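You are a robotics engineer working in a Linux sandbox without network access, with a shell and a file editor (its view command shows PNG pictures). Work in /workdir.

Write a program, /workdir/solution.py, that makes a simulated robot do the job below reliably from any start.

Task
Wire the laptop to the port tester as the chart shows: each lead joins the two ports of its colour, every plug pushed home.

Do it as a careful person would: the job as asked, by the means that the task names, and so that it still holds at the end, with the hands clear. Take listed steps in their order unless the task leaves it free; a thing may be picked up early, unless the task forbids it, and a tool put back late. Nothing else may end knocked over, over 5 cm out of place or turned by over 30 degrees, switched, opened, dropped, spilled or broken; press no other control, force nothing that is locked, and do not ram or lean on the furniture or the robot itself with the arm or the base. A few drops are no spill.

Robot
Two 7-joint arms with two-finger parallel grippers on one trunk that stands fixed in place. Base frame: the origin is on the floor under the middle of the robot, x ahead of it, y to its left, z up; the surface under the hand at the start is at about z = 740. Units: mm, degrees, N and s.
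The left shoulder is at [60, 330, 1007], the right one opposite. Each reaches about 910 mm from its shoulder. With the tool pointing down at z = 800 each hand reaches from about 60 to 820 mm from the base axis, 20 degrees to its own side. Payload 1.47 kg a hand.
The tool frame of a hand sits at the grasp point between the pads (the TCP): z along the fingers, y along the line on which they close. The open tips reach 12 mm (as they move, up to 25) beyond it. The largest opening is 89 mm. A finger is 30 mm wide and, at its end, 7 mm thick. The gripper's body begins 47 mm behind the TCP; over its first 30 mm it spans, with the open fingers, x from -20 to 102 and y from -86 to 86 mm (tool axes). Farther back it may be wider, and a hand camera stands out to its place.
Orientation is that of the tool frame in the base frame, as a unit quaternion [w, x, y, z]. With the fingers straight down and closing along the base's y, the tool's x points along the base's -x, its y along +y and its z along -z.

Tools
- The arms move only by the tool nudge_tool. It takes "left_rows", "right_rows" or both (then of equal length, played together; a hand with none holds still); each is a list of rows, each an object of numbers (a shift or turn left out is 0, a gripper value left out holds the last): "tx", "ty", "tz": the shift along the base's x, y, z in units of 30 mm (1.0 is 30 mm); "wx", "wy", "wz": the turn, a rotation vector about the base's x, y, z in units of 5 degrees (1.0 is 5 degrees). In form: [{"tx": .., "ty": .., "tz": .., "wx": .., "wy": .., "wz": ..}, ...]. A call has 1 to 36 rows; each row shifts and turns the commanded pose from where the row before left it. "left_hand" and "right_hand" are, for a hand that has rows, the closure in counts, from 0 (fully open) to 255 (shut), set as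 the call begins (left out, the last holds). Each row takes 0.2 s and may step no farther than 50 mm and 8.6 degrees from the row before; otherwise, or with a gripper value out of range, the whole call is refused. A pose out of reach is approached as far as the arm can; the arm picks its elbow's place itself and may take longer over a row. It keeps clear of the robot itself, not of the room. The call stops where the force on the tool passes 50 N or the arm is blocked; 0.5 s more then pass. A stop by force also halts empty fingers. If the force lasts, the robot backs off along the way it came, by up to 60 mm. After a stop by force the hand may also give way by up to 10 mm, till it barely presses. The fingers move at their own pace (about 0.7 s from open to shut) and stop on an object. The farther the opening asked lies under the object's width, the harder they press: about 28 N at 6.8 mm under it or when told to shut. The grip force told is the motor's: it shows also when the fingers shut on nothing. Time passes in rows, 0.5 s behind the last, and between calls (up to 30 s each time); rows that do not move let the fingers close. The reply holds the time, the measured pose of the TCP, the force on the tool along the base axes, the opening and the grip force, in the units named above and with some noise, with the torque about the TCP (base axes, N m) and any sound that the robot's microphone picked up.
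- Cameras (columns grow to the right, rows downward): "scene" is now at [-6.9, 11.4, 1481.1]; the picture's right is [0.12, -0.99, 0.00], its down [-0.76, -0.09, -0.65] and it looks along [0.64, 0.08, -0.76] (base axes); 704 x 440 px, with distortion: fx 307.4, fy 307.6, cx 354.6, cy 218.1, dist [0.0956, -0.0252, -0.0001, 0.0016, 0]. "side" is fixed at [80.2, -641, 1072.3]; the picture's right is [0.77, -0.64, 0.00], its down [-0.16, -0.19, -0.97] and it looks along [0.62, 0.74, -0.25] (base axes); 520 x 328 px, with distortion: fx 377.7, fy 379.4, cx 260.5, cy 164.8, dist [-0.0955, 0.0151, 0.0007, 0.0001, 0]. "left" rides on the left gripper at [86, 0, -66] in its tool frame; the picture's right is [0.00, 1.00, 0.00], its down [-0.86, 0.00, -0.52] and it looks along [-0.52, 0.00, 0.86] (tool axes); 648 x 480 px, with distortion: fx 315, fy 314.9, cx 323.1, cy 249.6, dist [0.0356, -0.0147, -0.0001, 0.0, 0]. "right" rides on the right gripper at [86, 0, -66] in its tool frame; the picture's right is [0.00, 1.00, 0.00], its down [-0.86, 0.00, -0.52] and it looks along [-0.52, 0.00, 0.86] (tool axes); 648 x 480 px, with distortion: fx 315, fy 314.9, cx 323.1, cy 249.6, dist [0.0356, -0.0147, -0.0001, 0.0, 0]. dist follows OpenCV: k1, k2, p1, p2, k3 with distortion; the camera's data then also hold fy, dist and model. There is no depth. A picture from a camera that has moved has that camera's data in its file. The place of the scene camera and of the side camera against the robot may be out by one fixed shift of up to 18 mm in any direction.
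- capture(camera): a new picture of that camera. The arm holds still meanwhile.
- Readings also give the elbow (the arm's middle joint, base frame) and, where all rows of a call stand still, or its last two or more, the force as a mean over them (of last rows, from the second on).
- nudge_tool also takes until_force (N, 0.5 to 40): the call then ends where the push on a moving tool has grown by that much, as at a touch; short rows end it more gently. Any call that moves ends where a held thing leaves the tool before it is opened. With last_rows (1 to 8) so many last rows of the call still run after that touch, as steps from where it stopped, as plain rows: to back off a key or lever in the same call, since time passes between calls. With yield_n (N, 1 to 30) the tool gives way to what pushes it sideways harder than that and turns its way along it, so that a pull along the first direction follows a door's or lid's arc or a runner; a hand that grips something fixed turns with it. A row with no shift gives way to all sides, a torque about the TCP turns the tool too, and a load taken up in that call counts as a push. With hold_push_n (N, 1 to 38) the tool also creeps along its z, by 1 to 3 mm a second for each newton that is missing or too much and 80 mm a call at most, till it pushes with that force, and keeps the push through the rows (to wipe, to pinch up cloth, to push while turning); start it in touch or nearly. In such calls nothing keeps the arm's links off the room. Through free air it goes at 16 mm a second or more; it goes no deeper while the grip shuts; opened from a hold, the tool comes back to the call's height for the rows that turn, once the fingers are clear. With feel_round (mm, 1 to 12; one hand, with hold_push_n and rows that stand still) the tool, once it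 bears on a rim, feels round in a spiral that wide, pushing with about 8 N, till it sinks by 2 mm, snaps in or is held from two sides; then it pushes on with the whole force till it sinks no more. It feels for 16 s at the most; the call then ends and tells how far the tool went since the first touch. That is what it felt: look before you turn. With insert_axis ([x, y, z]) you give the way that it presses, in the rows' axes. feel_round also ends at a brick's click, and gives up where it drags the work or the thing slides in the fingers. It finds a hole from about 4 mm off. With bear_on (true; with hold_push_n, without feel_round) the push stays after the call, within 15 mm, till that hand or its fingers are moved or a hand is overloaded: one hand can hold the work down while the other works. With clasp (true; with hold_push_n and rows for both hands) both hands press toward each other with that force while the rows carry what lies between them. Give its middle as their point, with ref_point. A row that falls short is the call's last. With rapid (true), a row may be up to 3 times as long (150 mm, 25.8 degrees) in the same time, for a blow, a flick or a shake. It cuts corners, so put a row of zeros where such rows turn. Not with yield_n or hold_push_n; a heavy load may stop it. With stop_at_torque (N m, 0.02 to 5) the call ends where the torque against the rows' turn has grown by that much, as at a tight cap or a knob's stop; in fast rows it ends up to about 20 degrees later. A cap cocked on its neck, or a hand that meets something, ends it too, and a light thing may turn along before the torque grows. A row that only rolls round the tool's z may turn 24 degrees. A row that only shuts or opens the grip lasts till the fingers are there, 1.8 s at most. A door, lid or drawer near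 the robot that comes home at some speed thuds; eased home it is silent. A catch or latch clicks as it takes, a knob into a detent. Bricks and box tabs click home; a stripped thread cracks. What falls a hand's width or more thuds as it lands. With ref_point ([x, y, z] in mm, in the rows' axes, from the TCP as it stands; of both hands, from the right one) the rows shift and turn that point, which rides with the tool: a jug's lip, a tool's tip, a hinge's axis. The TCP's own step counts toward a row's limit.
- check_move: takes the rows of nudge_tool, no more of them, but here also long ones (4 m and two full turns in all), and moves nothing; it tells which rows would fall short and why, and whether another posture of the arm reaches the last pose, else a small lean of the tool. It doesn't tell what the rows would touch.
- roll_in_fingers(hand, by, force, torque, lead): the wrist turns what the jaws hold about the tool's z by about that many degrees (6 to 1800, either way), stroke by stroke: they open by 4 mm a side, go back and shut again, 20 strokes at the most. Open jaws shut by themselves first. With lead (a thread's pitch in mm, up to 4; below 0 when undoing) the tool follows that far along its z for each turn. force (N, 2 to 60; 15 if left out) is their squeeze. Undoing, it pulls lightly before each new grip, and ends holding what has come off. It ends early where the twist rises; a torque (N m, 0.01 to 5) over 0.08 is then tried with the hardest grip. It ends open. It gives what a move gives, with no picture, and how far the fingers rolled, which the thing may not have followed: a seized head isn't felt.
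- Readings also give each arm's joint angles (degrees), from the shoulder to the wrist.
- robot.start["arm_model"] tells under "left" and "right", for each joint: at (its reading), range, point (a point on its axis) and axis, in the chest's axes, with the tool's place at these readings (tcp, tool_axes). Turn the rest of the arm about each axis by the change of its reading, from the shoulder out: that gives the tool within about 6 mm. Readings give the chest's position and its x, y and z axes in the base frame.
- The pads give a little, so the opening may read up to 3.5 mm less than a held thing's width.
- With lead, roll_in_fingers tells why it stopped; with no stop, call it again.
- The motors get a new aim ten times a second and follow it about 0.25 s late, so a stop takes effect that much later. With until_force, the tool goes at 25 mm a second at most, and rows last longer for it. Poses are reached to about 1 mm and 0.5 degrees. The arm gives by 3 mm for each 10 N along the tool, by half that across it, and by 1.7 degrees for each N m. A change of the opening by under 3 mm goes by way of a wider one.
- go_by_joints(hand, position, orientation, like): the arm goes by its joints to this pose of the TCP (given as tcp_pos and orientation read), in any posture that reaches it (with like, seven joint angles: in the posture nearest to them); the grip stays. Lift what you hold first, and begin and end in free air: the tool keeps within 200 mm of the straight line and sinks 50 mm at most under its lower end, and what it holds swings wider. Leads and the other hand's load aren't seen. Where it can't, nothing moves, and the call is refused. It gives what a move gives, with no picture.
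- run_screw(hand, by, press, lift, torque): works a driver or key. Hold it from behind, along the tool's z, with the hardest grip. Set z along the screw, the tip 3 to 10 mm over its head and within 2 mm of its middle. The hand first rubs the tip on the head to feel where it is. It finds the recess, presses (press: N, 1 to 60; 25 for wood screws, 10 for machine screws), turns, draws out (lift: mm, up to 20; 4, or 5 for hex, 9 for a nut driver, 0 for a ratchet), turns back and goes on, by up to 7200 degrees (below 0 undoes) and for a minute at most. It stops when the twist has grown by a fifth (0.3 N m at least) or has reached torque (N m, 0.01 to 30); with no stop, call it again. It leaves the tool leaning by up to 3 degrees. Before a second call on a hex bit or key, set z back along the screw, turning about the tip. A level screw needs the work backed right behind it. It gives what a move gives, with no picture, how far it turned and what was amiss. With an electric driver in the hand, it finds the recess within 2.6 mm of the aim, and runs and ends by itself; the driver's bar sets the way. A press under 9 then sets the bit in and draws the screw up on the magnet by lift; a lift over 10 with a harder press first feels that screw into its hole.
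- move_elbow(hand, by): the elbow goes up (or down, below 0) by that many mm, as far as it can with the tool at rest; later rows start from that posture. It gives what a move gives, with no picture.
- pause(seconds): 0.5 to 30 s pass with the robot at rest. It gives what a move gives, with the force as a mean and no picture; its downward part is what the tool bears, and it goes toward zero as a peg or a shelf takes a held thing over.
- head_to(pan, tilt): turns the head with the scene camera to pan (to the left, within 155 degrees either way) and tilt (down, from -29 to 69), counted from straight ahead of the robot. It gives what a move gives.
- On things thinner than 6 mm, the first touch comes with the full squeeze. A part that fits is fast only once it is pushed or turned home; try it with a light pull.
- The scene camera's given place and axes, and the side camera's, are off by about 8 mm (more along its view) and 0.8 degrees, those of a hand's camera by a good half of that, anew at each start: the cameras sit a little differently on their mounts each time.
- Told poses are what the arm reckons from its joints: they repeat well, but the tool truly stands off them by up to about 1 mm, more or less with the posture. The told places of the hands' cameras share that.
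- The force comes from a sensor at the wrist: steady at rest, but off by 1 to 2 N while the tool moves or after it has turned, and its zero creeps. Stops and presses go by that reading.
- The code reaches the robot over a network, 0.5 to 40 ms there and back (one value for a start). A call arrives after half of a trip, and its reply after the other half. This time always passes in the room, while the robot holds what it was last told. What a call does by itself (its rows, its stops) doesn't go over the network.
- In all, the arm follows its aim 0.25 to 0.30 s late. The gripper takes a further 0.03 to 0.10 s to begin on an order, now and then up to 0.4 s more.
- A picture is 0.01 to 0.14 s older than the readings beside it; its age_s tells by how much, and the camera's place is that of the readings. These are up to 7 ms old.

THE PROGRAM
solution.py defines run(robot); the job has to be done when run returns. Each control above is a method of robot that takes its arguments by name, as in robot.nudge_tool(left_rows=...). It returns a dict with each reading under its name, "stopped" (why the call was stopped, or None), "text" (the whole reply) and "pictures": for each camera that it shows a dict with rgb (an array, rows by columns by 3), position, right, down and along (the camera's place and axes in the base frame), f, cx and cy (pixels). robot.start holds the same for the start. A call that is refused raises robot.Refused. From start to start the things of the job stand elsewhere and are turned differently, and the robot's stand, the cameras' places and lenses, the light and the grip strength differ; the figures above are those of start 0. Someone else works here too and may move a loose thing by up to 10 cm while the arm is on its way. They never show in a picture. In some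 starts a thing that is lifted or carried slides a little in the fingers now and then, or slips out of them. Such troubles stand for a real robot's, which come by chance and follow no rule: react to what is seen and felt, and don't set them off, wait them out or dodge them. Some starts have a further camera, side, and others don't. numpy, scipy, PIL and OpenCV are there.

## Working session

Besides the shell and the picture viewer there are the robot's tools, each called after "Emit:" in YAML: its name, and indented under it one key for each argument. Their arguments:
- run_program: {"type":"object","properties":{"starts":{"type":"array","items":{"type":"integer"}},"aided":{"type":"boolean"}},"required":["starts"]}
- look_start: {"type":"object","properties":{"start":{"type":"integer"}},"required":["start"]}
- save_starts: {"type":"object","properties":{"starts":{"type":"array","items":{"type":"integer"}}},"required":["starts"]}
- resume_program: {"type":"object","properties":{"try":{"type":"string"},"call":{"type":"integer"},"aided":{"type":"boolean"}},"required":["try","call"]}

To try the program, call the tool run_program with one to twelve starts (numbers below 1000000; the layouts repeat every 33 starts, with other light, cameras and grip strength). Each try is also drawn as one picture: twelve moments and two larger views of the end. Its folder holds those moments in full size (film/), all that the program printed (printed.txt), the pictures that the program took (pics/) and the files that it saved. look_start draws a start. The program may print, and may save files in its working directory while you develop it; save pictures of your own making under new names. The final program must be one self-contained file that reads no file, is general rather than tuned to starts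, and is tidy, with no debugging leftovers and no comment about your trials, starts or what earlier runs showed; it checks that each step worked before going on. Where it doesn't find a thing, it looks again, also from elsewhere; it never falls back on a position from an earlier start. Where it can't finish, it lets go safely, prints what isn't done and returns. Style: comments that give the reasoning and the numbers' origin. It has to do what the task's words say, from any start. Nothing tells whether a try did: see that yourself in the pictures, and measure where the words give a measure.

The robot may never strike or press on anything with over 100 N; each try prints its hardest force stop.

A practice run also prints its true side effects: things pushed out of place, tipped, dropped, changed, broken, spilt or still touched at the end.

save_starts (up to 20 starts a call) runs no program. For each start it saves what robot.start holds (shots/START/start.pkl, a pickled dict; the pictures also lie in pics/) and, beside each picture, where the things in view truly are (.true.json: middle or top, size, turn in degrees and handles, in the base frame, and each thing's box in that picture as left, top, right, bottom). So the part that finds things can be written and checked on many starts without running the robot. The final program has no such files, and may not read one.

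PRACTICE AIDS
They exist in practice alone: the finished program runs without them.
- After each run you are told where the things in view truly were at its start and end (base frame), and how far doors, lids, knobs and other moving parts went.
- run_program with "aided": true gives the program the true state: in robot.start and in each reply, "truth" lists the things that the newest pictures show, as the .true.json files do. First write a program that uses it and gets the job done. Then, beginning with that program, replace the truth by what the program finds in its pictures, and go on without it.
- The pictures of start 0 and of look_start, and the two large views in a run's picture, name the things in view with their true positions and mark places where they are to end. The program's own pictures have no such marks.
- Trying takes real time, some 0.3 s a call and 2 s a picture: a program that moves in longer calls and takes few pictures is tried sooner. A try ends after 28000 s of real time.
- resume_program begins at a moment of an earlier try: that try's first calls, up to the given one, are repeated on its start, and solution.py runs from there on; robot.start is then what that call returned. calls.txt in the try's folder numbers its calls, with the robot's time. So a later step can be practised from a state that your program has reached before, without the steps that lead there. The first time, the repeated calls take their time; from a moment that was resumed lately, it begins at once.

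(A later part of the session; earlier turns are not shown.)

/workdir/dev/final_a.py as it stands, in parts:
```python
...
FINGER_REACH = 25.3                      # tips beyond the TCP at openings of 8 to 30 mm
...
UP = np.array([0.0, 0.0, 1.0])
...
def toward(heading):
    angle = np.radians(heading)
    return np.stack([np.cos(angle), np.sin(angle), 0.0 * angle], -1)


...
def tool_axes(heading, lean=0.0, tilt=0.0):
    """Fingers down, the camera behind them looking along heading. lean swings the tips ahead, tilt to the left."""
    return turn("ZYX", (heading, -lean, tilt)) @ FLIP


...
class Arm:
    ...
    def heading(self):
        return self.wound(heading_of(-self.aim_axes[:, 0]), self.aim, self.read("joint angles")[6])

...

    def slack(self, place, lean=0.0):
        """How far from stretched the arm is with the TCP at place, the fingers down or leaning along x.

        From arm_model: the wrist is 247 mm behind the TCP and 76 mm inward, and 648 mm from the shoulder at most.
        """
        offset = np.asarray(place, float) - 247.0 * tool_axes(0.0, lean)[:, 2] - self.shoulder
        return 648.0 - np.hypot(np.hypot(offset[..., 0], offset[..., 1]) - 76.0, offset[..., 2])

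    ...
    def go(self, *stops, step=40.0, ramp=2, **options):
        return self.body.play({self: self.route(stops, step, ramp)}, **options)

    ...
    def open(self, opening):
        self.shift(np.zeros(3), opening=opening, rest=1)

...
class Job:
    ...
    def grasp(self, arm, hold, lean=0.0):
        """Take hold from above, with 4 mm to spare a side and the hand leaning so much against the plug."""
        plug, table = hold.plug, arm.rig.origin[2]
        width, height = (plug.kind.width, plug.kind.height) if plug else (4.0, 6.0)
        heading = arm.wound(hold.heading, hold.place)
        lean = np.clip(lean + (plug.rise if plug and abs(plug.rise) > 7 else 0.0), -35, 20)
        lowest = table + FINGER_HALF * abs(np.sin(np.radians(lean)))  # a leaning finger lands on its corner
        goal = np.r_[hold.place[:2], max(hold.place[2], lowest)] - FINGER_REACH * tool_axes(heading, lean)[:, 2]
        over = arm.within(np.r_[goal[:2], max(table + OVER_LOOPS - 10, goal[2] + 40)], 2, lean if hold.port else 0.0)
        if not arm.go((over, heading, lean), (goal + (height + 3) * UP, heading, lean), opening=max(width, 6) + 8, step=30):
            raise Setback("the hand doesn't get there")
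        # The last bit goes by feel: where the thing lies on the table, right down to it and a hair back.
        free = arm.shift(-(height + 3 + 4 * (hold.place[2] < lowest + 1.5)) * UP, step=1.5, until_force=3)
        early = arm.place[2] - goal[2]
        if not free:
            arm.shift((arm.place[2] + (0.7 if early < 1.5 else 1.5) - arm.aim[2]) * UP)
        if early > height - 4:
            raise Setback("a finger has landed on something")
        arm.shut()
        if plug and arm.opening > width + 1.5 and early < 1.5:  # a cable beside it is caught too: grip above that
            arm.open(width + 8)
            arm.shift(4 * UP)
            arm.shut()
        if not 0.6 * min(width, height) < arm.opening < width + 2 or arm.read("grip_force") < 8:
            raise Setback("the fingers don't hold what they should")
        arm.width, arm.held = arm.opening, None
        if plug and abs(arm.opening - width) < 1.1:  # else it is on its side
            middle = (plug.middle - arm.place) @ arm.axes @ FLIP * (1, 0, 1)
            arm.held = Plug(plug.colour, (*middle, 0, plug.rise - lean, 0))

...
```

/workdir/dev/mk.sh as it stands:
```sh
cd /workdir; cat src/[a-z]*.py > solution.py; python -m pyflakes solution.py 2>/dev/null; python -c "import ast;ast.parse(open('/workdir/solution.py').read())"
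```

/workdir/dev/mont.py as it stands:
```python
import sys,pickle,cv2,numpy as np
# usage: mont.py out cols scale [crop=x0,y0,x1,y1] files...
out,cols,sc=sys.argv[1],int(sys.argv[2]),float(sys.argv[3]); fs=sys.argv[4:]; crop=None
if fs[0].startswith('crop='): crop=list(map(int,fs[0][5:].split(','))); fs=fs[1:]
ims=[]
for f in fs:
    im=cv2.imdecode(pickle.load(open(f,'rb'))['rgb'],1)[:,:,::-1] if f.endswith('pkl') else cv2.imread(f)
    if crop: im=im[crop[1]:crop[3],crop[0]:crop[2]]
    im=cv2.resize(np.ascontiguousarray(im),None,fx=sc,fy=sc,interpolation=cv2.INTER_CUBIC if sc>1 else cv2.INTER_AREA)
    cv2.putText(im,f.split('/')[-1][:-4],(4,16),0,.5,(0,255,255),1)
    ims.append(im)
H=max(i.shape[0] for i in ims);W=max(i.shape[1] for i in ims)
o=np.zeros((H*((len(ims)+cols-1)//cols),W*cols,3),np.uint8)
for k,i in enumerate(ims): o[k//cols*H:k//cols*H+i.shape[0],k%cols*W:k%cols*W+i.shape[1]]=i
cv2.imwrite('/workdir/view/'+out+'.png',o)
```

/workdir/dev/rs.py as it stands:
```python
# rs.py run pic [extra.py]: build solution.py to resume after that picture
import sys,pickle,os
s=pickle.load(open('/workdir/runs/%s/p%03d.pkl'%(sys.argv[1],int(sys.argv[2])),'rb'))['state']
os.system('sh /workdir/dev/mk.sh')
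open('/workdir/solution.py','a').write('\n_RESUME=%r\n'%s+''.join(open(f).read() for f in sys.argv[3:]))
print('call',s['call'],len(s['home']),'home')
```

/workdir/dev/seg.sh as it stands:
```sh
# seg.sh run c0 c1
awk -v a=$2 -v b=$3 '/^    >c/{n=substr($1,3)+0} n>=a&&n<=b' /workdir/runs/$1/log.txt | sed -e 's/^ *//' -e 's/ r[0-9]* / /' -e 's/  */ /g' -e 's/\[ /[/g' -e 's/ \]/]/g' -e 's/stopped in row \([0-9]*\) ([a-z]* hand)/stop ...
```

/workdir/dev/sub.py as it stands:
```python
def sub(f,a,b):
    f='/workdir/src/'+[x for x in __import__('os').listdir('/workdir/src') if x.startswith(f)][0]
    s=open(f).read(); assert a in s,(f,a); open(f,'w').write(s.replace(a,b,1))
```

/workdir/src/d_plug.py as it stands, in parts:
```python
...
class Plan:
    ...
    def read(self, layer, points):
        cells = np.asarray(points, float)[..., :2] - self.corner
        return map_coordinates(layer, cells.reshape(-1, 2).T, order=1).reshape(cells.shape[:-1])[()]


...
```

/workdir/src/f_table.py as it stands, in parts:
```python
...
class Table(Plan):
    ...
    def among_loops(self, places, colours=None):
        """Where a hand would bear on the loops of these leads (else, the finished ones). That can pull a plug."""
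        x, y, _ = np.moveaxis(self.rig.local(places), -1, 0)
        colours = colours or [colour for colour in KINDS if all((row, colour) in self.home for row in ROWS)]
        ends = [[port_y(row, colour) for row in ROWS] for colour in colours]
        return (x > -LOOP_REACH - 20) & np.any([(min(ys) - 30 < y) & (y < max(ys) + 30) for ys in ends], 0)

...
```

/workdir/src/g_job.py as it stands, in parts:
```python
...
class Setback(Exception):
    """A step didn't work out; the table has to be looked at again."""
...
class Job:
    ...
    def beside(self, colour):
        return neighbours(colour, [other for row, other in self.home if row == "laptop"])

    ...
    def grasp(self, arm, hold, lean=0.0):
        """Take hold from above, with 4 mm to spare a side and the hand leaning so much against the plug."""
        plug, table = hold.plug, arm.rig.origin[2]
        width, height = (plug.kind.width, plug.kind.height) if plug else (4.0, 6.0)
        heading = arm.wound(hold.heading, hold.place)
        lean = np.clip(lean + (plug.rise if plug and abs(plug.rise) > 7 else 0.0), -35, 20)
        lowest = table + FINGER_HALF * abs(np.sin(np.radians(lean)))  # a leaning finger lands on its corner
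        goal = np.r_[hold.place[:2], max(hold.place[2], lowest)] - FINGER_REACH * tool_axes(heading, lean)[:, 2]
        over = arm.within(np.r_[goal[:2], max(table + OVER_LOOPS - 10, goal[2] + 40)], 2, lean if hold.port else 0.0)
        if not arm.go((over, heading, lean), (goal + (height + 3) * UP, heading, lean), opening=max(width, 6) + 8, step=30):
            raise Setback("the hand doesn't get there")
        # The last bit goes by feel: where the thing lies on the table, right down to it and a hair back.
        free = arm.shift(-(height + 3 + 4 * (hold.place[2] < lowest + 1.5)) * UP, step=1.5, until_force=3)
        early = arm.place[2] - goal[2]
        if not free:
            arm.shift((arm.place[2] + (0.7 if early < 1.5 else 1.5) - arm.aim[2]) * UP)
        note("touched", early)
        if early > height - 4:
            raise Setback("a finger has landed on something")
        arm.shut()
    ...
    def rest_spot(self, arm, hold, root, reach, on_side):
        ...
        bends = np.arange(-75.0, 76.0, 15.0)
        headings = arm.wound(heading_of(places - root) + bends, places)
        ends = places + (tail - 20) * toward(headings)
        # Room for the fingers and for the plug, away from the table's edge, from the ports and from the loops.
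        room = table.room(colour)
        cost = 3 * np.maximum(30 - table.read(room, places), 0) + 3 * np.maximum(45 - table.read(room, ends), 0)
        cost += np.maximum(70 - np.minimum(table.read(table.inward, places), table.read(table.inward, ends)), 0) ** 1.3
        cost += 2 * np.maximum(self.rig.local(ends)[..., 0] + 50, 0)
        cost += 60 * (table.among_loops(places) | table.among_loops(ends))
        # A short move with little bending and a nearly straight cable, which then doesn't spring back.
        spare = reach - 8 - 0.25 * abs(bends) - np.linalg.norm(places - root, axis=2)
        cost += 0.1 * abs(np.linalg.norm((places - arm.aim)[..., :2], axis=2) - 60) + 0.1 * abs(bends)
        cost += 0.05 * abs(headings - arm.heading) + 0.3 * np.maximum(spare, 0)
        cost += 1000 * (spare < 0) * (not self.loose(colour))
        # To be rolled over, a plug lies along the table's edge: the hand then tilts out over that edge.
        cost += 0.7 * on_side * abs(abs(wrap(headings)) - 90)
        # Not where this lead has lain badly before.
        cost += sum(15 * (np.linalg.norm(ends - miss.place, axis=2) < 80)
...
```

```bash
cd /workdir && cp dev/final_a.py solution.py; python dev/br.py '036*' | sed -E 's/ \| ok [lr] [a-z]+ [LT]/./g' | cut -c1-2600
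```

```text
== 036_start37
............
p78 c315 l green L z0.4 r-1/0 q0.99 t-0.21 w10.8 SETDOWN
p82 c331 r green L z0.7 r1/0 q1.00 t-0.76 w10.8 lay36 DROP [ 18. -95. 153.] SETBACK lost on the way..
== 036_start42
......
p50 c181 r yellow L z0.2 r-0/0 q0.92 t-0.27 w12.0 SETDOWN
p54 c197 r yellow L z1.0 r-1/-0 q0.97 t-0.81 w11.7 SETDOWN...
p73 c282 r yellow T z0.0 r-6/0 q0.78 t-5.3 w12.0 h(-2.2,-6)MOVED h(-2.8,-7)MOVED in2 in10 s0.1
p79 c304 l purple T z0.1 r-0/2 q0.92 t-0.65 w20.0 lay15 DROP [-85. 208. 123.] THUD@c317 SETBACK lost on the way
p85 c325 r green L z0.0 r-0/0 q0.99 t2.7 w10.9 SETDOWN
p89 c341 r green L z0.0 r-1/0 q0.97 t-0.4 w10.9 SETDOWN
p93 c357 r green L z0.0 r-6/-0 q0.96 t-0.1 w10.9 SETDOWN
p97 c373 r green L z0.0 r-3/-0 q0.95 t-0.1 w10.9 SETDOWN.
p106 c413 r green T z0.0 r-1/0 q0.98 t0.4 w10.9 SETDOWN.
p115 c451 l purple T z0.4 r1/3 q0.97 z0.9 r-0/3 q0.97 t-1.4 w20.0 lay15 DROP [-59. 434. 335.] THUD@c471 SETBACK lost on the way
p123 c479 r purple T z4.7 r1/90 q0.96 t-0.1 w11.2 SETDOWN
p127 c495 l purple T z0.8 r-2/-0 q0.97 t-1.28 w20.0 lay15 DROP [ 35. 332. 403.] THUD@c508 SETBACK lost on the way..
== 036_start45
..
p28 c87 l green L z0.4 r-0/0 q0.99 t-0.32 w10.8 lay9 DROP [ 35. 279. 401.] THUD@c101 SETBACK lost on the way
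p34 c109 l blue L z0.8 r1/2 q0.96 t-0.77 w14.8 lay1 DROP [ 14. 396. 402.] THUD@c122 SETBACK lost on the way
p40 c130 l blue L z0.7 r-1/90 q0.92 t-0.57 w12.8 SETDOWN
p44 c148 l blue L z0.0 r-1/1 q0.88 t0.2 w15.2 lay1 DROP [  5.  55. 217.] THUD@c163 SETBACK lost on the way
p50 c171 l green L z0.1 r0/0 q1.00 t-0.06 w10.8 lay17 h(1.6,3)MOVED h(2.0,4)MOVED in8 s-3.1..
p66 c244 l purple L z0.3 r0/-0 q0.97 t-0.33 w20.0 h(-2.0,4)MOVED h(-2.0,6)MOVED in0 in12 s-2.7.
p77 c292 r white L z0.0 r-0/-1 q0.86 t-0.24 w15.9 l8 h(1.8,-1)MOVED h(2.0,-1)MOVED in1 in11 s-1.7.
p88 c340 r red L z0.0 r1/-0 q0.94 t0.2 w15.9 SETDOWN
p92 c356 l red L z0.0 r-1/8 q0.93 t-0.3 w15.9 h(1.6,4)MOVED h(1.6,4)MOVED in2 in12 s-2.8....
== 036_start48
....
p38 c131 l green L z0.2 r-1/0 q1.00 t-0.02 w10.8 SETDOWN..
p52 c192 l white T z0.0 r0/-3 q1.00 t-0.1 w15.8 lay15 DROP [-18. 185. 239.] THUD@c208 SETBACK lost on the way..
p68 c261 r yellow L z0.3 r-1/0 q0.98 t-0.32 w11.5 SETDOWN DROP [-131. -207.  121.] THUD@c274 SETBACK lost on the way
p74 c282 l yellow L z0.4 r-1/0 q0.99 t-0.37 w11.9 lay51 DROP [-133. -164.  179.] THUD@c295 SETBACK lost on the way...
p95 c373 l yellow T z0.0 r-1/0 q0.96 t-0.0 w11.5 SETDOWN.
p104 c410 l white T z1.8 r-1/-17 q1.00 t-0.02 w17.3 SETDOWN.
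p113 c448 r white L CABLE t0.7 w3.2 SETDOWN.
== 036_start50
...
p33 c114 r blue T z0.0 r-1/0 q0.97 t-0.0 w14.7 h(1.4,7)MOVED h(1.4,7)MOVED in4 JAM 17 -21.5 s-1.7..
p49 c181 l green L z0.3 r-1/-0 q1.00 t-0.55 w10.8 SETDOWN DROP [-123.  216.  119.] THUD@c194 SETBACK lost on the way..
p67 c249 r yellow L z0.0 r-0/0 q0.95 t-0.0 w11.9 SETDOWN..
p81 c311 l green L z0.0 r-1/-0 q0.98 t-0.1 w10.8 SETDOWN
p85 c327 l purple T z0.1 r-0/0 q0.75 t-0.34 w19.9 lay17 DROP [ 27. 259. 402.] THUD@c340 SETBACK lost on the way
p91 c348 l purple T z2.2 r3/-2 q0.96 SETBACK a finger has landed on something
p97 c366 l purple T CABLE t-0.2 w3.1 SETDOWN DROP [-80. 228. 134.] SETBACK lost on the way.
p108 c410 r purple L CABLE t-0.0 w3.1 SETDOWN
p112 c425 l purple L z5.4 r-1/90 q0.98 t-0.26 w11.2 SETDOWN.
p121 c462 l green L z0.0 r0/0 q1.00 t0.2 w10.8 SETDOWN.
p130 c501 r green T z0.2 r-0/0 q0.97 t0.04 w10.8 SETDOWN.
== 036_start55

p18 c43 r yellow L z0.4 r-1/-0 q0.98 t-0.11 w11.6 lay5 DROP [ -12. -169.  193.] THUD@c56 SETBACK lost on the way....
p44 c152 r white T z0.0 r-0/-2 q1.00 t0.4 w16.0 lay8 DROP [-67. 317. 220.] THUD@c165 SETBACK lost on the way..
p60 c220 r red T z0.0 r2/-1 q0.89 t0.3 w16.0 lay47 DROP [ -41. -181.  397.] THUD@c235 SETBACK lost on the way....
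p86 c333 r green L CABLE t0.3 w2.7 SETDOWN....
== 036_start58

p18 c43 r yellow L z0.2 r-1/-0 q0.98 t-0.18 w12.0 l4 lay4 h(2.6,7)MOVED h(2.2,4)MOVED in6 s-1.1.....
p49 c179 l green L z0.0 r-1/-0 q0.95 t-0.1 w10.8 SETDOWN
p53 c195 r green L z0.4 r-1/0 q0.99 t-0.32 w10.8 lay29 DROP [-144.   59.  335.] THUD@c211 THUD@c212 SETBACK lost on the way
p59 c219 l white T z0.0 r-1/-1 q1.00 t-0.2 w15.9 lay8 DROP [ 32. 386. 402.] THUD@c232 SETBACK lost on the way....
p85 c330 l white T CABLE t-0.3 w9.9 SETBACK grip
p91 c347 l white T CABLE t-0.6 w3.3 SETDOWN
p95 c362 l white T CABLE t-1.1 w3.3 SETDOWN
p99 c378 l white T CABLE t0.0 w3.3 SETDOWN
p103 c393 l white T CABLE t0.5 w3.3 SETDOWN
p107 c408 l white T CABLE t0.1 w2.7 SETDOWN.
p116 c448 r white L z0.0 r0/2 q0.92 t-0.2 w15.9 DROP [  7. -14. 132.] SETBACK lost on the way
p122 c470 r white L CABLE t-0.2 w0.0 SETBACK grip
p136 c499 r white T UNPLUG SETBACK the hand doesn't get there
p148 c523 r white L GONE
p162 c550 r white T UNPLUG SETBACK a finger has landed on something
p166 c564 r white L CABLE t0.4 w3.3 SETDOWN
p180 c595 r white L GONE
p194 c622 r white T UNPLUG SETBACK a finger has landed on something
p206 c648 r white L GONE
p220 c675 r white T UNPLUG SETBACK a finger has landed on something
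== 036_start72
...
p33 c114 r blue T z0.0 r-0/1 q0.95 t0.2 w15.2 DROP [-137.  -40.   83.] SETBACK lost on the way
p39 c135 r blue T CABLE t0.3 w3.2 SETDOWN.....
p68 c260 r yellow L z0.0 r-0/0 q0.92 t0.4 w12.0 SETDOWN.
p77 c300 r yellow T z0.0 r-2/-0 q0.96 t0.4 w12.0 SETDOWN...
p96 c382 l green L z0.0 r-0/0 q1.00 t-0.14 w10.8 SETDOWN.
p105 c422 r green T z0.1 r-1/0 q0.99 t0.29 w10.8 SETDOWN DROP [-136. -272.   86.] SETBACK lost on the way
p111 c443 l green T CABLE t-0.2 w3.6 SETDOWN
p115 c459 l green T z0.0 r-1/0 q1.00 t-0.1 w10.8 h(1.4,1)MOVED h(1.6,1)MOVED in8 s-1.5
```

```bash
cd /workdir && grep -n "^# \(options\|JOB\|close\|set down\|grasp\)" runs/036_start42/log.txt | sed -n '/JOB right green/,$p' | head -24 | cut -c1-210; python dev/mont.py a 4 0.6 runs/036_start42/p0{84,86,88,90,92,94,96,98}.pkl runs/036_start58/p{120,121,123,135}.pkl
```

```text
478:# JOB right green laptop plug
484:# close [557.22 182.48   0.  ] 201.8 30.69 [574.84 189.52 744.04 201.8   -0.3    0.  ] 0.99 0.18
490:# grasp green touched 2.7 w 10.9 27.8 3.7 lean 0.0
491:# set down [471.  133.  739.6] -155.73 7.77 reach 174.84 tail 30.0
501:# options purple/l/p 121.0 purple/r/p 140.7 green/l/p 118.6 green/r/p 112.6 {'purple': 11.0, 'green': 0.0}
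502:# JOB right green laptop plug
508:# close [476.9  134.05   0.  ] 205.04 19.0 [488.58 139.5  743.39 205.04  -1.12   0.  ] 0.97 0.01
514:# grasp green touched -0.4 w 10.9 27.6 0.5 lean 0.0
515:# set down [479.   69.  739.6] -133.24 1.58 reach 99.5 tail 30.0
525:# options purple/l/p 121.0 purple/r/p 140.7 green/l/p 121.8 green/r/p 115.5 {'purple': 11.0, 'green': 0.0}
526:# JOB right green laptop plug
532:# close [477.76  68.19   0.  ] 228.38 19.0 [486.    77.47 744.74 228.38  -5.74  -0.  ] 0.96 0.09
538:# grasp green touched -0.1 w 10.9 28.2 0.5 lean 0.0
539:# set down [471.   29.  739.6] -131.59 2.51 reach 115.88 tail 30.0
549:# options purple/l/p 121.0 purple/r/p 141.0 green/l/p 124.9 green/r/p 118.5 {'purple': 11.0, 'green': 0.0}
550:# JOB right green laptop plug
556:# close [470.03  28.92   0.  ] 236.44 19.0 [477.06  39.52 744.21 236.44  -2.87  -0.  ] 0.95 0.0
562:# grasp green touched -0.1 w 10.9 27.9 0.8 lean 0.0
563:# set down [471.  -43.  739.6] -119.25 1.44 reach 145.26 tail 30.0
573:# options purple/l/p 121.0 purple/r/p 145.4 green/l/p 108.7 green/r/p 102.4 {'purple': 11.0, 'green': 0.0}
574:# JOB right green laptop plug
580:# close [464.65 -20.61   0.  ] 241.92 0.0 [461.78 -25.99 743.37 241.92  -1.08   0.  ] 0.97 0.0
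586:# grasp green touched 0.3 w 10.9 27.5 1.2 lean 0.0
608:# options purple/l/p 110.0 purple/r/p 113.3 green/l/c 33.1 green/r/p 7.7 {'purple': 0.0}
```

View /workdir/view/a.png

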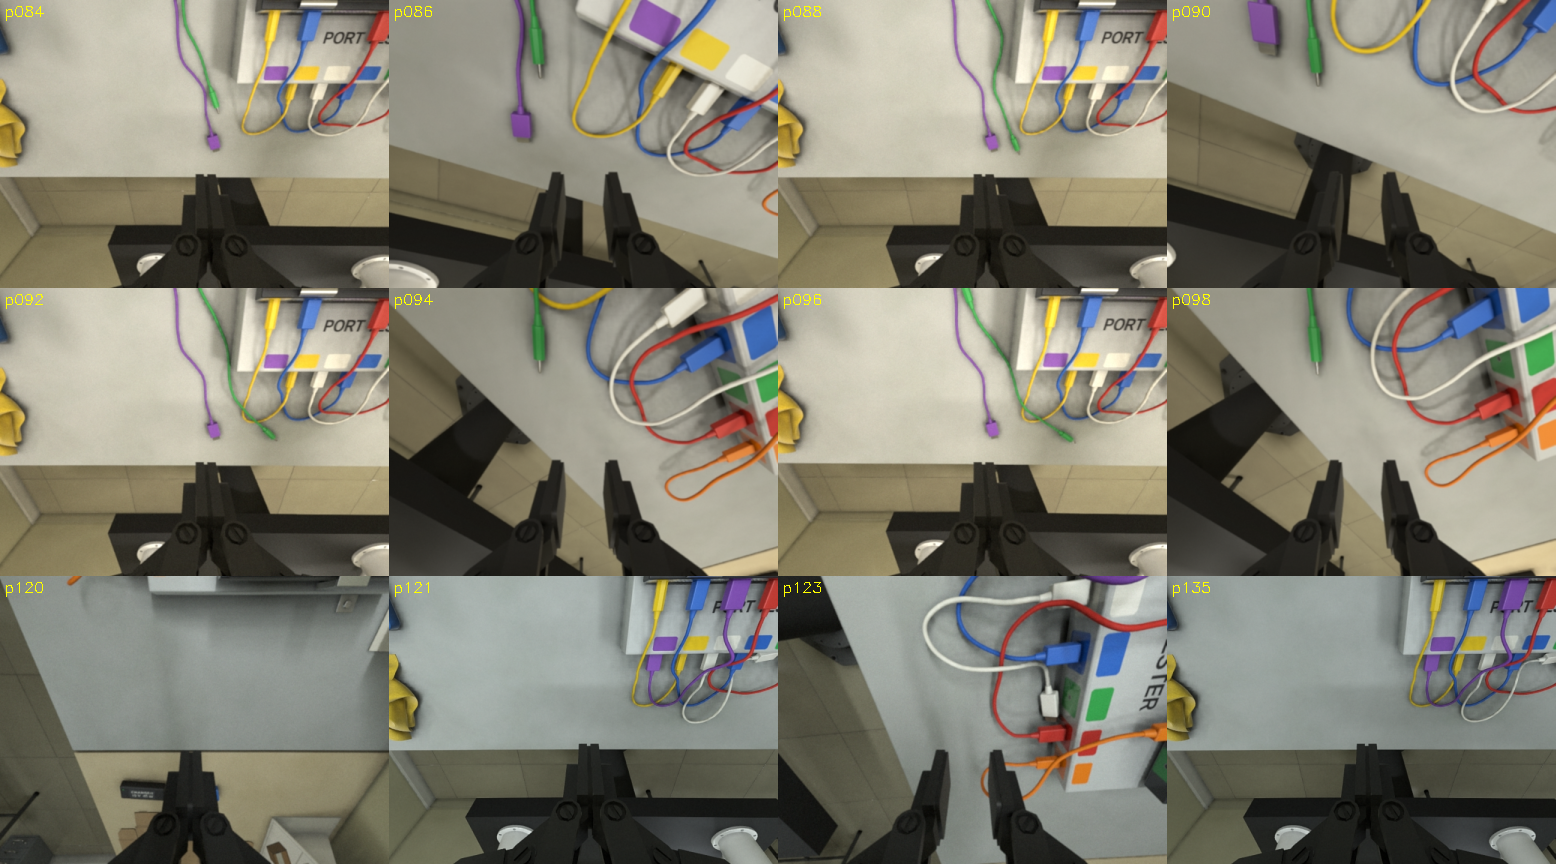

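```bash
cd /workdir && sh dev/seg.sh 036_start58 499 506 170; sh dev/seg.sh 036_start58 550 556 170; sh dev/seg.sh 036_start58 622 628 170; sh dev/seg.sh 036_start58 205 212 150; ls runs/036_start58/*.pkl | tail -3; python dev/mont.py a 3 0.8 $(ls runs/036_start58/*.pkl | tail -3)
```

```text
>c499 t982 l [579.7 118.3 1000.] h180 e [-0.5 0.1 -0.8] [-0. -0.3 -0.2] F [-0.1, -0.4, -0.2] w 0.0 [50 19 -33 90 11 73 15] 
>c499 t982 r [580.5 -341.7 1000.] h-180 e [-0.3 -0.1 0.1] [0.1 0. 0.2] F [0.0, -1.7, -0.4] w 0.0 [-9 9 8 101 -1 70 -1] 
pic p135 left
pic p136 right
# survey white(595,-177,h279 q0.70 c0.00)
# cover {('yellow', 'purple'): 33, ('blue', 'purple'): 18, ('purple', 'yellow'): 33, ('blue', 'white'): 19, ('red', 'white'): 218, ('purple', 'blue'): 43, ('white', 'blue
# options white/l/u 37.0 white/r/u 36.4 {'green': 0.0}
# JOB right white tester UNPLUG
>c502 t987 l [400. 560. 1020.] h160 e [-0.8 1. -0.9] [0.1 -0.1 -0.3] F [-0.1, -0.3, -0.2] w 0.0 [34 -28 -57 121 -24 76 -34] 
>c503 t993 r [590.3 -69.3 799.4] h-0 e [-0.2 -0.3 4.2] [-0.3 -0.3 -0.1] F [-1.2, 3.1, 7.1] w 24.3 [0 39 32 97 -25 52 -138] 
# SETBACK the hand doesn't get there
>c504 t995 r [590.3 -69.3 799.4] h-0 e [-1. 0.2 5.2] [-0.3 -0.3 -0.2] F [-0.4, 4.7, 1.9] w 33.9 [0 38 32 97 -25 52 -138] 
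>c505 t997 r [589.3 -69.1 890.] h-0 e [-0.4 -1.4 -3.6] [0.2 0.5 -0.] F [0.5, 4.2, 0.8] w 33.9 [-2 32 35 94 -20 61 -141] 
>c506 t998 r [589.2 -69.4 889.1] h-0 e [0.1 -1. -3.8] [0.3 0.2 -0.] F [0.5, 4.4, 0.8] w 60.0 [-2 32 35 94 -20 61 -141] 
# unwind left [0.2 0.35 -0.95] [-32.7, -12.2, -1.4, 124.5, -0.1, 67.9, -54.1] None
>c550 t1078 l [579.7 118.3 1000.] h180 e [-0.2 0.7 0.8] [-0.1 -0.1 -0.1] F [0.0, 0.0, 0.0] w 0.0 [39 18 -20 90 6 73 18] 
>c550 t1078 r [580.5 -341.7 1000.] h-180 e [-0.5 0.3 -0.7] [-0.1 -0. -0.] F [0.3, -1.8, -0.6] w 0.0 [-7 9 6 101 -1 70 0] 
pic p161 left
pic p162 right
# survey white(595,-178,h277 q0.71 c0.00)
# cover {('yellow', 'purple'): 31, ('blue', 'purple'): 22, ('purple', 'yellow'): 31, ('purple', 'white'): 43, ('blue', 'white'): 14, ('red', 'white'): 235, ('purple', 'bl
# options white/l/u 60.0 white/r/u 59.4 {'green': 0.0}
# JOB right white tester UNPLUG
>c553 t1083 l [400. 560. 1020.] h160 e [0.2 -0.3 0.] [-0.2 -0.3 0.2] F [-0.2, -0.3, 0.1] w 0.0 [20 -20 -47 122 -15 73 -41] 
>c554 t1089 r [590.3 -69.3 799.4] h-0 e [0.3 -0.6 3.5] [-0.2 -0.2 0.1] F [-0.3, 3.0, 6.2] w 24.3 [-1 39 33 97 -26 52 -138] 
>c555 t1091 r [590.4 -69.4 787.3] h-0 e [0.3 -0.6 15.4] [-0.4 -0.4 0.1] F [-1.1, 0.0, 2.6] w 24.0 [-1 39 32 97 -26 52 -137] stop4: touch
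>c556 t1091 r [590.7 -70. 804.2] h0 e [-1. -0.7 -0.8] [0.7 0.5 0.] F [-0.9, 0.1, 1.3] w 24.0 [-1 39 33 97 -26 52 -138] 
# touched 16.3
# SETBACK a finger has landed on something
>c622 t1208 l [579.7 118.3 1000.] h180 e [0.2 0.8 -0.1] [-0. -0.1 -0.1] F [0.1, -0.1, 0.0] w 0.0 [41 18 -22 90 7 73 17] 
>c622 t1208 r [580.5 -341.7 1000.] h-180 e [-0.5 1.4 0.2] [0.1 0. -0.1] F [-0.3, -0.7, -0.1] w 0.0 [1 9 -3 101 0 70 -1] 
pic p193 left
pic p194 right
# survey white(548,-664,h355 q0.72 c0.05) white(587,-183,h-9 q0.66 c0.00)
# cover {('yellow', 'purple'): 33, ('white', 'purple'): 31, ('blue', 'purple'): 15, ('purple', 'yellow'): 33, ('purple', 'white'): 2, ('blue', 'white'): 36, ('red', 'whit
# options white/l/u 76.0 white/r/u 75.4 {'green': 0.0}
# JOB right white tester UNPLUG
>c625 t1213 l [400. 560. 1020.] h160 e [-0.3 1.9 -0.1] [0.1 -0.1 0.2] F [0.0, -0.4, 0.1] w 0.0 [23 -21 -50 121 -17 74 -40] 
>c626 t1219 r [590.3 -69.3 799.4] h-0 e [-0.7 -0.3 2.] [-0.2 0. -0.] F [-0.4, 5.1, 4.0] w 24.0 [6 37 24 97 -18 50 -142] 
>c627 t1221 r [590.2 -69.3 786.9] h-0 e [-0.4 -0.1 12.7] [-0.2 0. 0.1] F [-0.8, -0.3, 1.8] w 24.0 [6 37 24 97 -19 50 -142] stop4: touch
>c628 t1222 r [589.8 -69.4 801.1] h-0 e [-0.8 -0.1 -0.2] [0. -0. -0.] F [0.3, -0.4, 0.8] w 24.0 [6 37 24 97 -18 50 -142] 
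# touched 13.2
# SETBACK a finger has landed on something
>c205 t418 r [477. 208.4 766.2] h-160 e [0.1 0.1 0.1] [0. -0.1 0.] F [0.3, 0.0, 0.0] w 18.9 [42 58 18 65 -18 60 40] 
# touched -0.32
>c206 t419 r [477. 208.4 766.2] h-160 e [0.1 0.2 -0.] [0. -0.1 0.] F [0.3, 0.0, 0.3] w 10.8 [42 58 18 65 -18 60 40] 
# grasp green touched -0.32 w 10.8 24.7 0.8 lean 0.0
# lay 28.58 [442.95 -32.91 740.05] -41.0 -41.0
>c207 t427 r [483. 75.4 1142.] h-58 e [0.3 0.8 0.6] [0.1 0.2 -0.3] F [0.0, 2.7, 0.5] w 10.8 [28 34 33 43 -19 106 -70] 
>c208 t428 r [483. 75.4 1142.] h-41 e [0.3 0.1 0.3] [-0.1 0.1 -0.2] F [0.1, 3.9, 0.7] w 10.8 [28 35 35 43 -20 106 -87] 
>c209 t432 r [465.6 -52.6 1122.] h-41 e [0.3 0.2 -0.] [-0.1 0.1 -0.3] F [0.1, 4.0, 0.7] w 10.8 [-2 5 39 86 -3 90 -102] 
>c210 t434 r [465.6 -52.6 1074.1] h-41 e [0.2 0.3 0.7] [-0.1 0. -0.2] F [-0.2, 4.3, 0.9] w 10.8 [-3 3 38 96 -2 81 -103] 
# DROP [-144. 59. 335.]
>c211 t435 r [465.6 -52.6 1074.1] h-41 e [0.2 -0.2 0.1] [-0. 0.2 0.2] F [-0.2, 4.2, 0.9] w 22.5 [-3 3 38 96 -2 81 -103] heard: thud
>c212 t436 r [465.6 -52.6 1074.1] h-41 e [0.2 -0.2 0.] [-0. 0.2 0.2] F [-0.1, 4.0, 0.9] w 0.0 [-3 3 38 96 -2 81 -103] heard: thud, thud
# SETBACK lost on the way
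runs/036_start58/p233.pkl
runs/036_start58/p234.pkl
runs/036_start58/p235.pkl
```

View /workdir/view/a.png

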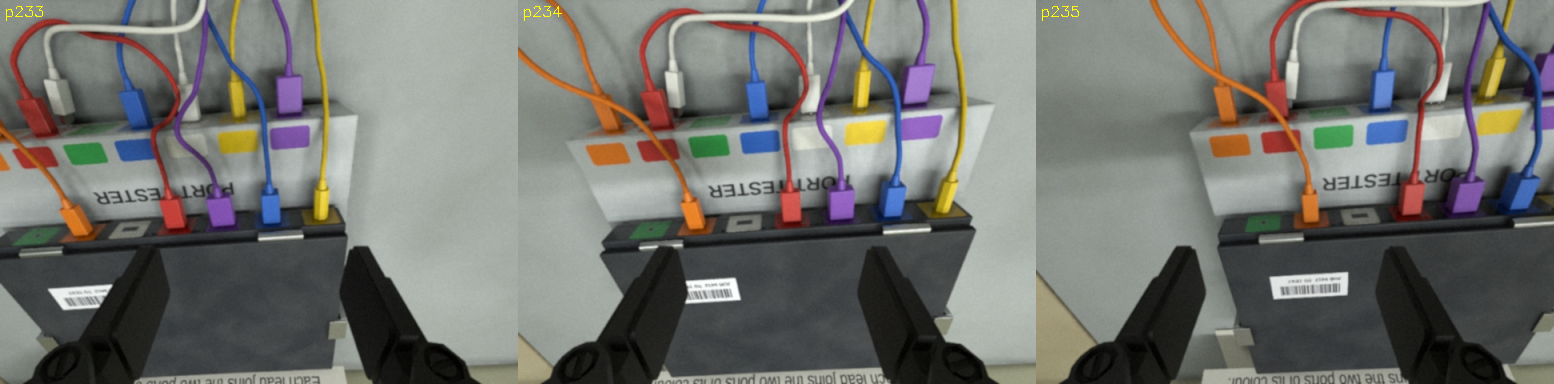

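```bash
cd /workdir && python - <<'E'
exec(open('/workdir/dev/sub.py').read())
sub('g','''        if not arm.go((over, heading, lean), (goal + (height + 3) * UP, heading, lean), opening=max(width, 6) + 8, step=30):
            raise Setback("the hand doesn't get there")
''','''        # Where finished leads run over the plug, the fingers come down shut and then part them.
        opening, parting = max(width, 6) + 8, hold.port == "tester" and self.beside(hold.colour)
        if not arm.go((over, heading, lean), (goal + (height + 3) * UP, heading, lean),
                      opening=0 if parting else opening, step=30):
            raise Setback("the hand doesn't get there")
        if parting:
            arm.open(opening)
''')
sub('g','''        cost += 60 * (table.among_loops(places) | table.among_loops(ends))
''','''        cost += 60 * (table.among_loops(places - 25 * toward(headings)) | table.among_loops(ends))
''')
E
python dev/rs.py 036_start58 132; for r in runs/01[678]* runs/024*; do echo -n "$(grep -c 'lost on the way' $r/log.txt)"; done
```

```text
call 495 11 home
000000000000000000000000010000000000
```

Emit:
resume_program:
  try: "036_start58"
  call: 495
  aided: true

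```text
start 58: the program ran to its end; ended at 2422 s after 783 calls; force stops 0; side effects: green test lead laptop on the floor; picture: runs/037_start58/film.png
truly, at the start (base frame, mm): yellow lead middle [619.0, -380.0, 743.0]; yellow plug middle [768.0, -407.0, 746.0], turned -100.0 degrees; yellow plug middle [470.0, -353.0, 746.0], turned -100.0 degrees; blue lead middle [668.0, 307.0, 743.0]; blue plug middle [818.0, 276.0, 747.0], turned -100.0 degrees; blue plug middle [517.0, 336.0, 746.0], turned -101.0 degrees; purple lead middle [674.0, 144.0, 743.0]; purple plug middle [825.0, 136.0, 745.0], turned -92.0 degrees; purple plug middle [522.0, 147.0, 745.0], turned -92.0 degrees; red lead middle [690.0, -479.0, 743.0]; red plug middle [838.0, -446.0, 745.0], turned -77.0 degrees; red plug middle [543.0, -513.0, 745.0], turned -77.0 degrees; white lead middle [739.0, 280.0, 743.0]; white plug middle [889.0, 298.0, 745.0], turned -84.0 degrees; white plug middle [588.0, 265.0, 745.0], turned -84.0 degrees; orange lead middle [591.0, -297.0, 743.0]
truly, at the end (base frame, mm): yellow lead middle [564.0, 18.0, 767.0]; yellow plug middle [597.0, -27.0, 766.0], turned -90.0 degrees; yellow plug middle [677.0, 36.0, 806.0], turned 89.0 degrees; blue lead middle [565.0, -49.0, 771.0]; blue plug middle [598.0, -111.0, 766.0], turned -90.0 degrees; blue plug middle [678.0, -6.0, 806.0], turned 90.0 degrees; purple lead middle [571.0, -32.0, 778.0]; purple plug middle [676.0, -48.0, 806.0], turned -89.0 degrees; purple plug middle [596.0, 15.0, 766.0], turned 89.0 degrees; red lead middle [578.0, -119.0, 779.0]; red plug middle [676.0, -91.0, 806.0], turned -88.0 degrees; red plug middle [596.0, -195.0, 766.0], turned 90.0 degrees; white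 lead middle [587.0, -107.0, 811.0]; white plug middle [596.0, -69.0, 767.0], turned -90.0 degrees; white plug middle [676.0, -132.0, 806.0], turned -90.0 degrees; orange lead middle [568.0, -225.0, 792.0]
Not done: the green plug is not in the tester; the green plug is not in the laptop
```

```bash
cd /workdir && cp dev/final_a.py solution.py; python dev/br.py -a '037*' | cut -c1-200; grep -A14 -m1 UNPLUG runs/037*/log.txt | cut -c1-170
```

```text
== 037_start58

p4 c499 r white L CABLE GONE
p18 c526 r white L GONE
p32 c553 r white T UNPLUG t1.7 w15.9 lay4 h(-0.6,3) in4 s-0.2
p38 c580 r white L CABLE t0.2 w3.3 SETDOWN
p42 c595 r white L z13.7 r-34/12 q0.98 t0.45 w10.8 l-34 SETDOWN
p46 c614 r white L z9.9 r-25/18 q0.98 SETBACK the hand doesn't get there
p52 c629 r white L z10.2 r-25/17 q0.98 z10.5 r-24/18 q0.97 SETBACK the hand doesn't get there
p60 c648 r white L CABLE t-0.3 w0.0 SETBACK grip
p66 c665 r white L z10.8 r-25/22 q0.98 t-0.21 w18.0 l-25 SETBACK grip
p80 c698 r white T UNPLUG t1.1 w15.9 lay4 h(-0.6,2) in4 s-0.4
p86 c724 r white L CABLE t-0.2 w3.3 SETDOWN
p92 c743 r white L z14.2 r-35/15 q0.87 t0.58 w10.8 l-35 SETDOWN
p96 c763 r white L z11.4 r-26/25 q0.95 t0.66 w17.1 l-26 SETDOWN
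p100 c781 r white L z10.4 r-25/19 q0.96 z10.4 r-25/19 q0.98 SETBACK the hand doesn't get there
p108 c800 r white L z10.2 r-25/19 q0.96 SETBACK the hand doesn't get there
p114 c815 r white L CABLE t-0.3 w5.7 SETDOWN SETBACK lost on the way
p120 c834 r white L z0.8 r-0/37 q0.90 t-0.81 w9.9 SETDOWN THUD@c850
p124 c852 r white L z1.0 r2/40 q0.74 t-1.24 w9.9 SETDOWN
p136 c882 r white T UNPLUG t1.1 w15.9 lay4 h(-0.2,3) in3 s-0.2
p142 c908 r white L z2.5 r-3/39 q0.69 t0.57 w9.9 SETDOWN
p146 c925 r white L CABLE t-0.1 w9.9 SETBACK grip
p152 c942 r white L z12.8 r-5/39 q0.68 t0.36 w9.9 SETDOWN
p156 c959 r white L CABLE t-0.1 w3.3 SETDOWN
p160 c974 r white L z0.2 r1/-17 q0.75 t-0.19 w9.9 SETDOWN
p164 c995 r white L CABLE t0.1 w3.3 SETDOWN
p168 c1010 r white L GONE"
p180 c1039 r white L z0.0 r-5/4 q1.00 GONE
p188 c1057 r white L CABLE SETBACK a finger has landed on something
p202 c1086 r white T UNPLUG t0.8 w15.9 lay4 h(-0.8,2) in4 s-0.3
p208 c1113 l white L z7.5 r-21/2 q0.99 t0.51 w15.9 l-21 SETDOWN
p212 c1130 l white L z6.4 r-22/3 q0.96 t-1.13 w15.9 l-22 SETDOWN
p216 c1146 l white L z6.1 r-19/1 q1.00 t-1.4 w15.9 l-19 SETDOWN
p220 c1162 r white L z3.0 r-2/33 q0.69 t1.21 w9.9 SETDOWN
p224 c1179 r white L CABLE t-0.2 w9.9 SETBACK grip
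p230 c1196 r white L CABLE t-0.0 w2.7 SETDOWN
p238 c1220 r white L CABLE t-0.5 w3.3 SETDOWN
p242 c1235 r white L z0.0 r0/-1 q0.92 t-0.1 w15.9 h(1.0,-0) in3 s0.0
# JOB right white tester UNPLUG
    >c556 t1078 r1261 l [ 400.  560. 1020.] h160 e [0.1 0.7 0. ] [-0.1 -0.1 -0. ] F [0.0, -0.3, 0.0] w 0.0 [ 21 -20 -48 121 -16  73 -41] 
    >c557 t1084 r1267 r [590.3 -69.3 799.4] h-0 e [-1.3  0.6  1.2] [-0.3  0.2  0.1] F [-0.9, 4.7, 2.4] w 0.0 [   2   38   30   97  -23   51 -139] 
    >c558 t1085 r1269 r [590.  -69.1 799.7] h-0 e [-0.3  0.3  0.9] [-0.3  0.2  0.1] F [-0.3, 3.8, 1.5] w 24.0 [   2   38   30   97  -23   51 -139] 
    >c559 t1088 r1274 r [589.9 -69.  786.9] h-0 e [-0.2  0.6  1.2] [-0.2  0.   0.1] F [0.1, 0.3, 0.7] w 24.0 [   2   40   29   97  -24   50 -139] 
# touched 1.7
    >c560 t1089 r1277 r [589.9 -68.9 787.2] h-0 e [-0.2  0.2  0.6] [-0.1  0.   0. ] F [0.5, 0.2, -0.1] w 15.9 [   2   40   29   97  -24   50 -139] 
# grasp white touched 1.7 w 15.9 25.0 22.4 lean 0.0
    >c561 t1093 r1286 r [564.8 -68.8 787.4] h-0 e [-0.7  0.5  0. ] [-0.1  0.   0. ] F [0.4, -0.2, 0.0] w 15.9 [   1   36   30  103  -24   47 -137] heard: pop
# lay 4.4 [486.13 185.56 740.05] -71.0 -71.0
    >c562 t1100 r1300 r [ 550.   -69.8 1142. ] h-71 e [-0.3  0.1  1.3] [ 0.1 -0.1 -0. ] F [0.0, -3.8, -0.9] w 15.9 [ 10  22  27  61 -10  99 -75] 
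    >c563 t1105 r1306 r [ 466.6  124.4 1122. ] h-71 e [-0.8 -0.1  0.1] [ 0.1 -0.1  0.1] F [0.0, -3.8, -1.0] w 15.9 [ 38  40  28  36 -18 106 -55] 
    >c564 t1110 r1313 r [555.3 -69.2 862.1] h-0 e [-0.5  0.3 -0.3] [ 0.3 -0.1 -0. ] F [-0.3, 0.2, 0.0] w 15.9 [  -6   29   39  104  -21   55 -138] 
    >c565 t1111 r1316 r [557.7 -69.2 787.8] h-0 e [-0.2  0.4  0.1] [ 0.2 -0.2 -0.1] F [-0.2, -0.2, 0.1] w 15.9 [  -3   36   34  105  -27   47 -134] 
  pic p033 right
```

```bash
cd /workdir && grep -B2 "doesn't get there" runs/037*/log.txt | cut -c1-330
```

```text
# close [518.33 152.59   9.88] 110.8 0.0 [515.65 159.63 752.04 110.8  -24.56  17.93] 0.98 0.0
    >c622 t1208 r1458 r [514.6 162.4 786. ] h-249 e [-5.9 -0.9 70.8] [ 1.3  0.5 -0.7] F [-0.6, -0.3, -1.1] w 24.9 [ 63  71 -34  28  11  96 117] 
# SETBACK the hand doesn't get there
--
# close [518.36 152.36  10.48] 110.81 0.0 [515.68 159.4  752.64 110.81 -24.47  17.63] 0.97 0.0
    >c641 t1237 r1490 r [514.6 162.2 786.6] h-249 e [ 1.1  7.3 80.6] [5.3 1.8 0.2] F [-0.3, -0.6, -0.6] w 24.9 [ 59  70 -27  25   8  95 117] 
# SETBACK the hand doesn't get there
--
# close [537.36 141.82  10.36] 99.45 0.0 [536.12 149.27 752.44  99.45 -25.06  19.01] 0.98 0.0
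    >c793 t1508 r1921 r [535.6 152.4 786.4] h-261 e [ 6.3 14.  84.5] [16.5  2.8 -0. ] F [-0.1, -0.2, -0.5] w 24.9 [ 51  72 -18  19  11  95 126] 
# SETBACK the hand doesn't get there
--
# close [537.44 142.05  10.2 ] 99.46 0.0 [536.2  149.49 752.33  99.46 -24.77  18.92] 0.96 0.0
    >c808 t1536 r1968 r [535.7 152.5 786.3] h-261 e [-24.1   5.4  83. ] [ 8.2  1.1 -3.3] F [-0.2, -0.1, -0.7] w 24.9 [ 54  70 -13  23   0  99 132] 
# SETBACK the hand doesn't get there
```

```bash
cd /workdir && python - <<'E'
exec(open('/workdir/dev/sub.py').read())
sub('e','''    def slack(self, place, lean=0.0):
        """How far from stretched the arm is with the TCP at place, the fingers down or leaning along x.
''','''    def slack(self, place, lean=0.0, heading=0.0):
        """How far from stretched the arm is with the TCP at place, the fingers down or leaning along heading.
''')
sub('e','247.0 * tool_axes(0.0, lean)[:, 2]','247.0 * tool_axes(heading, lean)[:, 2]')
sub('g','''else 0.0), -35, 20)
''','''else 0.0), -35, 20)
        while abs(lean) > 2 and arm.slack(hold.place - FINGER_REACH * tool_axes(heading, lean)[:, 2], lean, heading) < 3:
            lean *= 0.8
''')
E
python dev/final.py; cp solution.py dev/final_b.py; rm -rf dev/src_038; cp -r src dev/src_038; diff dev/final_a.py solution.py; awk 'length>125' solution.py | wc -l
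```

```text
1737 lines, longest 125 over 125: 0
552,554c552,556
<     top = plug.at([(x, y * kind.width, kind.height / 2) for x in range(-12, 3, 2) for y in np.linspace(-0.35, 0.35, 5)])
<     # Another lead may hide the plug in one view, but not in all.
<     if all(np.mean(sample(view.likeness(plug.colour), view.project(top)) > 0.5) < 0.5 for view in views):
---
>     top = plug.at([(x, y * kind.width, kind.height / 2) for x in range(-12, 9, 2) for y in np.linspace(-0.35, 0.35, 5)])
>     views = [view for view in views if view.shows(view.project(top)).all()] or views
>     # Other leads may hide a part of the plug in each view, but not the same part in all.
>     # An empty port's patch shows behind a third of these points.
>     if np.any([sample(view.likeness(plug.colour), view.project(top)) > 0.5 for view in views], 0).mean() < 0.55:
566c568
< def plug_in_hand(view, held):
---
> def plug_in_hand(views, held):
570c572
<     its length in the picture gives its rise.
---
>     its length in the picture gives its rise. An edge counts only as far as all the views have it.
572,573c574,575
<     kind, frame = held.kind, view.tool_axes @ FLIP
<     ray = held.middle - (view.place - view.tcp) @ frame
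---
>     kind, frame = held.kind, views[0].tool_axes @ FLIP
>     ray = held.middle - (views[0].place - views[0].tcp) @ frame
579c581,582
<     light, more = steps_at(view, kind, view.tcp + points @ frame.T)
---
>     steps = [steps_at(view, kind, view.tcp + points @ (view.tool_axes @ FLIP).T) for view in views]
>     light, more = np.clip(0.0, np.min(steps, 0), np.max(steps, 0))
649,650c652,653
<     def slack(self, place, lean=0.0):
<         """How far from stretched the arm is with the TCP at place, the fingers down or leaning along x.
---
>     def slack(self, place, lean=0.0, heading=0.0):
>         """How far from stretched the arm is with the TCP at place, the fingers down or leaning along heading.
654c657
<         offset = np.asarray(place, float) - 247.0 * tool_axes(0.0, lean)[:, 2] - self.shoulder
---
>         offset = np.asarray(place, float) - 247.0 * tool_axes(heading, lean)[:, 2] - self.shoulder
1053a1057,1061
> def release(hold):
>     """How much wider the fingers open to let go. A bend in a cable springs open and would stay wedged in less."""
>     return 10.0 if hold.plug else 45.0
> 
> 
1157a1166,1168
>     def beside(self, colour):
>         return neighbours(colour, [other for row, other in self.home if row == "laptop"])
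> 
1176c1187,1190
<         """The arms that may put that plug in."""
---
>         """The arms that may put that plug in.
> 
>         No loop is twisted before an empty port, nor where leads on both sides would press it before its own.
>         """
1178,1179c1192,1194
<         blocks = row == self.rows(colour)[1] and any(spans(colour, c) and ("tester", c) not in self.home for c in KINDS)
<         return [self.looper(colour)] if blocks and self.looper(colour) in arms else arms
---
>         blocks = any(spans(colour, other) and ("tester", other) not in self.home for other in KINDS)
>         blocks |= row == "tester" and len(self.beside(colour)) > 1
>         return [self.looper(colour)] if blocks and row == self.rows(colour)[1] and self.looper(colour) in arms else arms
1241a1257
>             # That also takes out any twist, so after three misses it comes before dragging the cable about.
1243c1259,1260
<             holds.append(hold_on(seated(self.rig, first, colour), 0, cost=50)._replace(port=first))
---
>             cost = 50 - 10 * sum(miss.colour == colour and not miss.port for miss in self.misses)
>             holds.append(hold_on(seated(self.rig, first, colour), 0, cost)._replace(port=first))
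1311a1329,1330
>         while abs(lean) > 2 and arm.slack(hold.place - FINGER_REACH * tool_axes(heading, lean)[:, 2], lean, heading) < 3:
>             lean *= 0.8
1315c1334,1337
<         if not arm.go((over, heading, lean), (goal + (height + 3) * UP, heading, lean), opening=max(width, 6) + 8, step=30):
---
>         # Where finished leads run over the plug, the fingers come down shut and then part them.
>         opening, parting = max(width, 6) + 8, hold.port == "tester" and self.beside(hold.colour)
>         if not arm.go((over, heading, lean), (goal + (height + 3) * UP, heading, lean),
>                       opening=0 if parting else opening, step=30):
1316a1339,1340
>         if parting:
>             arm.open(opening)
1343,1344c1367,1368
<     def let_go(self, arm, wider=10.0):
<         """Open a little and rise straight out from between the leads."""
---
>     def let_go(self, arm, wider):
>         """Open by so much and rise straight out from between the leads."""
1356c1380,1381
<         self.let_go(arm)
---
>         self.let_go(arm, 10.0)
>         arm.open(60.0)  # so that no bend of a cable stays wedged between them
1372c1397
<         cost += 60 * (table.among_loops(places) | table.among_loops(ends))
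---
>         cost += 60 * (table.among_loops(places - 25 * toward(headings)) | table.among_loops(ends))
1389c1414
<             if hand_fits(self.rig, self.home, places[i, 0], headings[i, j], arm.width + 10):
---
>             if hand_fits(self.rig, self.home, places[i, 0], headings[i, j], arm.width + release(hold)):
1419c1444
<         self.let_go(arm)
---
>         self.let_go(arm, release(hold))
1490c1515
<         aside = -12 * sum(neighbours(colour, [c for r, c in self.home if r == "laptop"])) * (row == "tester")
---
>         aside = -12 * sum(self.beside(colour)) * (row == "tester")
1514,1516c1539,1551
<         """Look between the fingers; if the plug has slid or tilted by more than the picture's scatter, give its new seat."""
<         seen, shift = plug_in_hand(arm.look(), arm.held)
<         return seen if seen.quality > 0.5 and (abs(shift) > 1.3 or abs(seen.rise - arm.held.rise) > 7) else arm.held
---
>         """Look between the fingers; if the plug has slid or tilted by more than the picture's scatter, give its new seat.
> 
>         An edge behind the plug can look like its front, so a second look, from 6 mm higher, has to agree.
>         """
>         views = []
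>         for again in (False, True):
>             if again:
>                 arm.shift(6 * UP, step=3, rest=1)
>             views.append(arm.look())
>             seen, shift = plug_in_hand(views, arm.held)
>             if seen.quality < 0.5 or abs(shift) < 1.3 and abs(seen.rise - arm.held.rise) < 7:
>                 return arm.held
>         return seen
1592c1627
<         """Take a lead by that hold and plug it in, or else set it down better. True if a further plug is home."""
---
>         """Take a lead by that hold and plug it in, or else set it down better. True if it went in."""
1610c1645
<                 return not hold.port
---
>                 return True
1645a1681,1683
>             if arm.opening < 5:  # the fingers have met no more than a cable, so it lies under its port
>                 self.home.remove((row, colour))
>                 del self.doubtful[row, colour]
1674c1712,1713
<             self.misses = [miss for miss in self.misses + [hold] if not (done and miss.colour == hold.colour)]
---
>             # Drawing a plug always counts as a miss, so that it isn't done without end.
>             self.misses = [miss for miss in self.misses + [hold] if miss.port or not (done and miss.colour == hold.colour)]
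0
```

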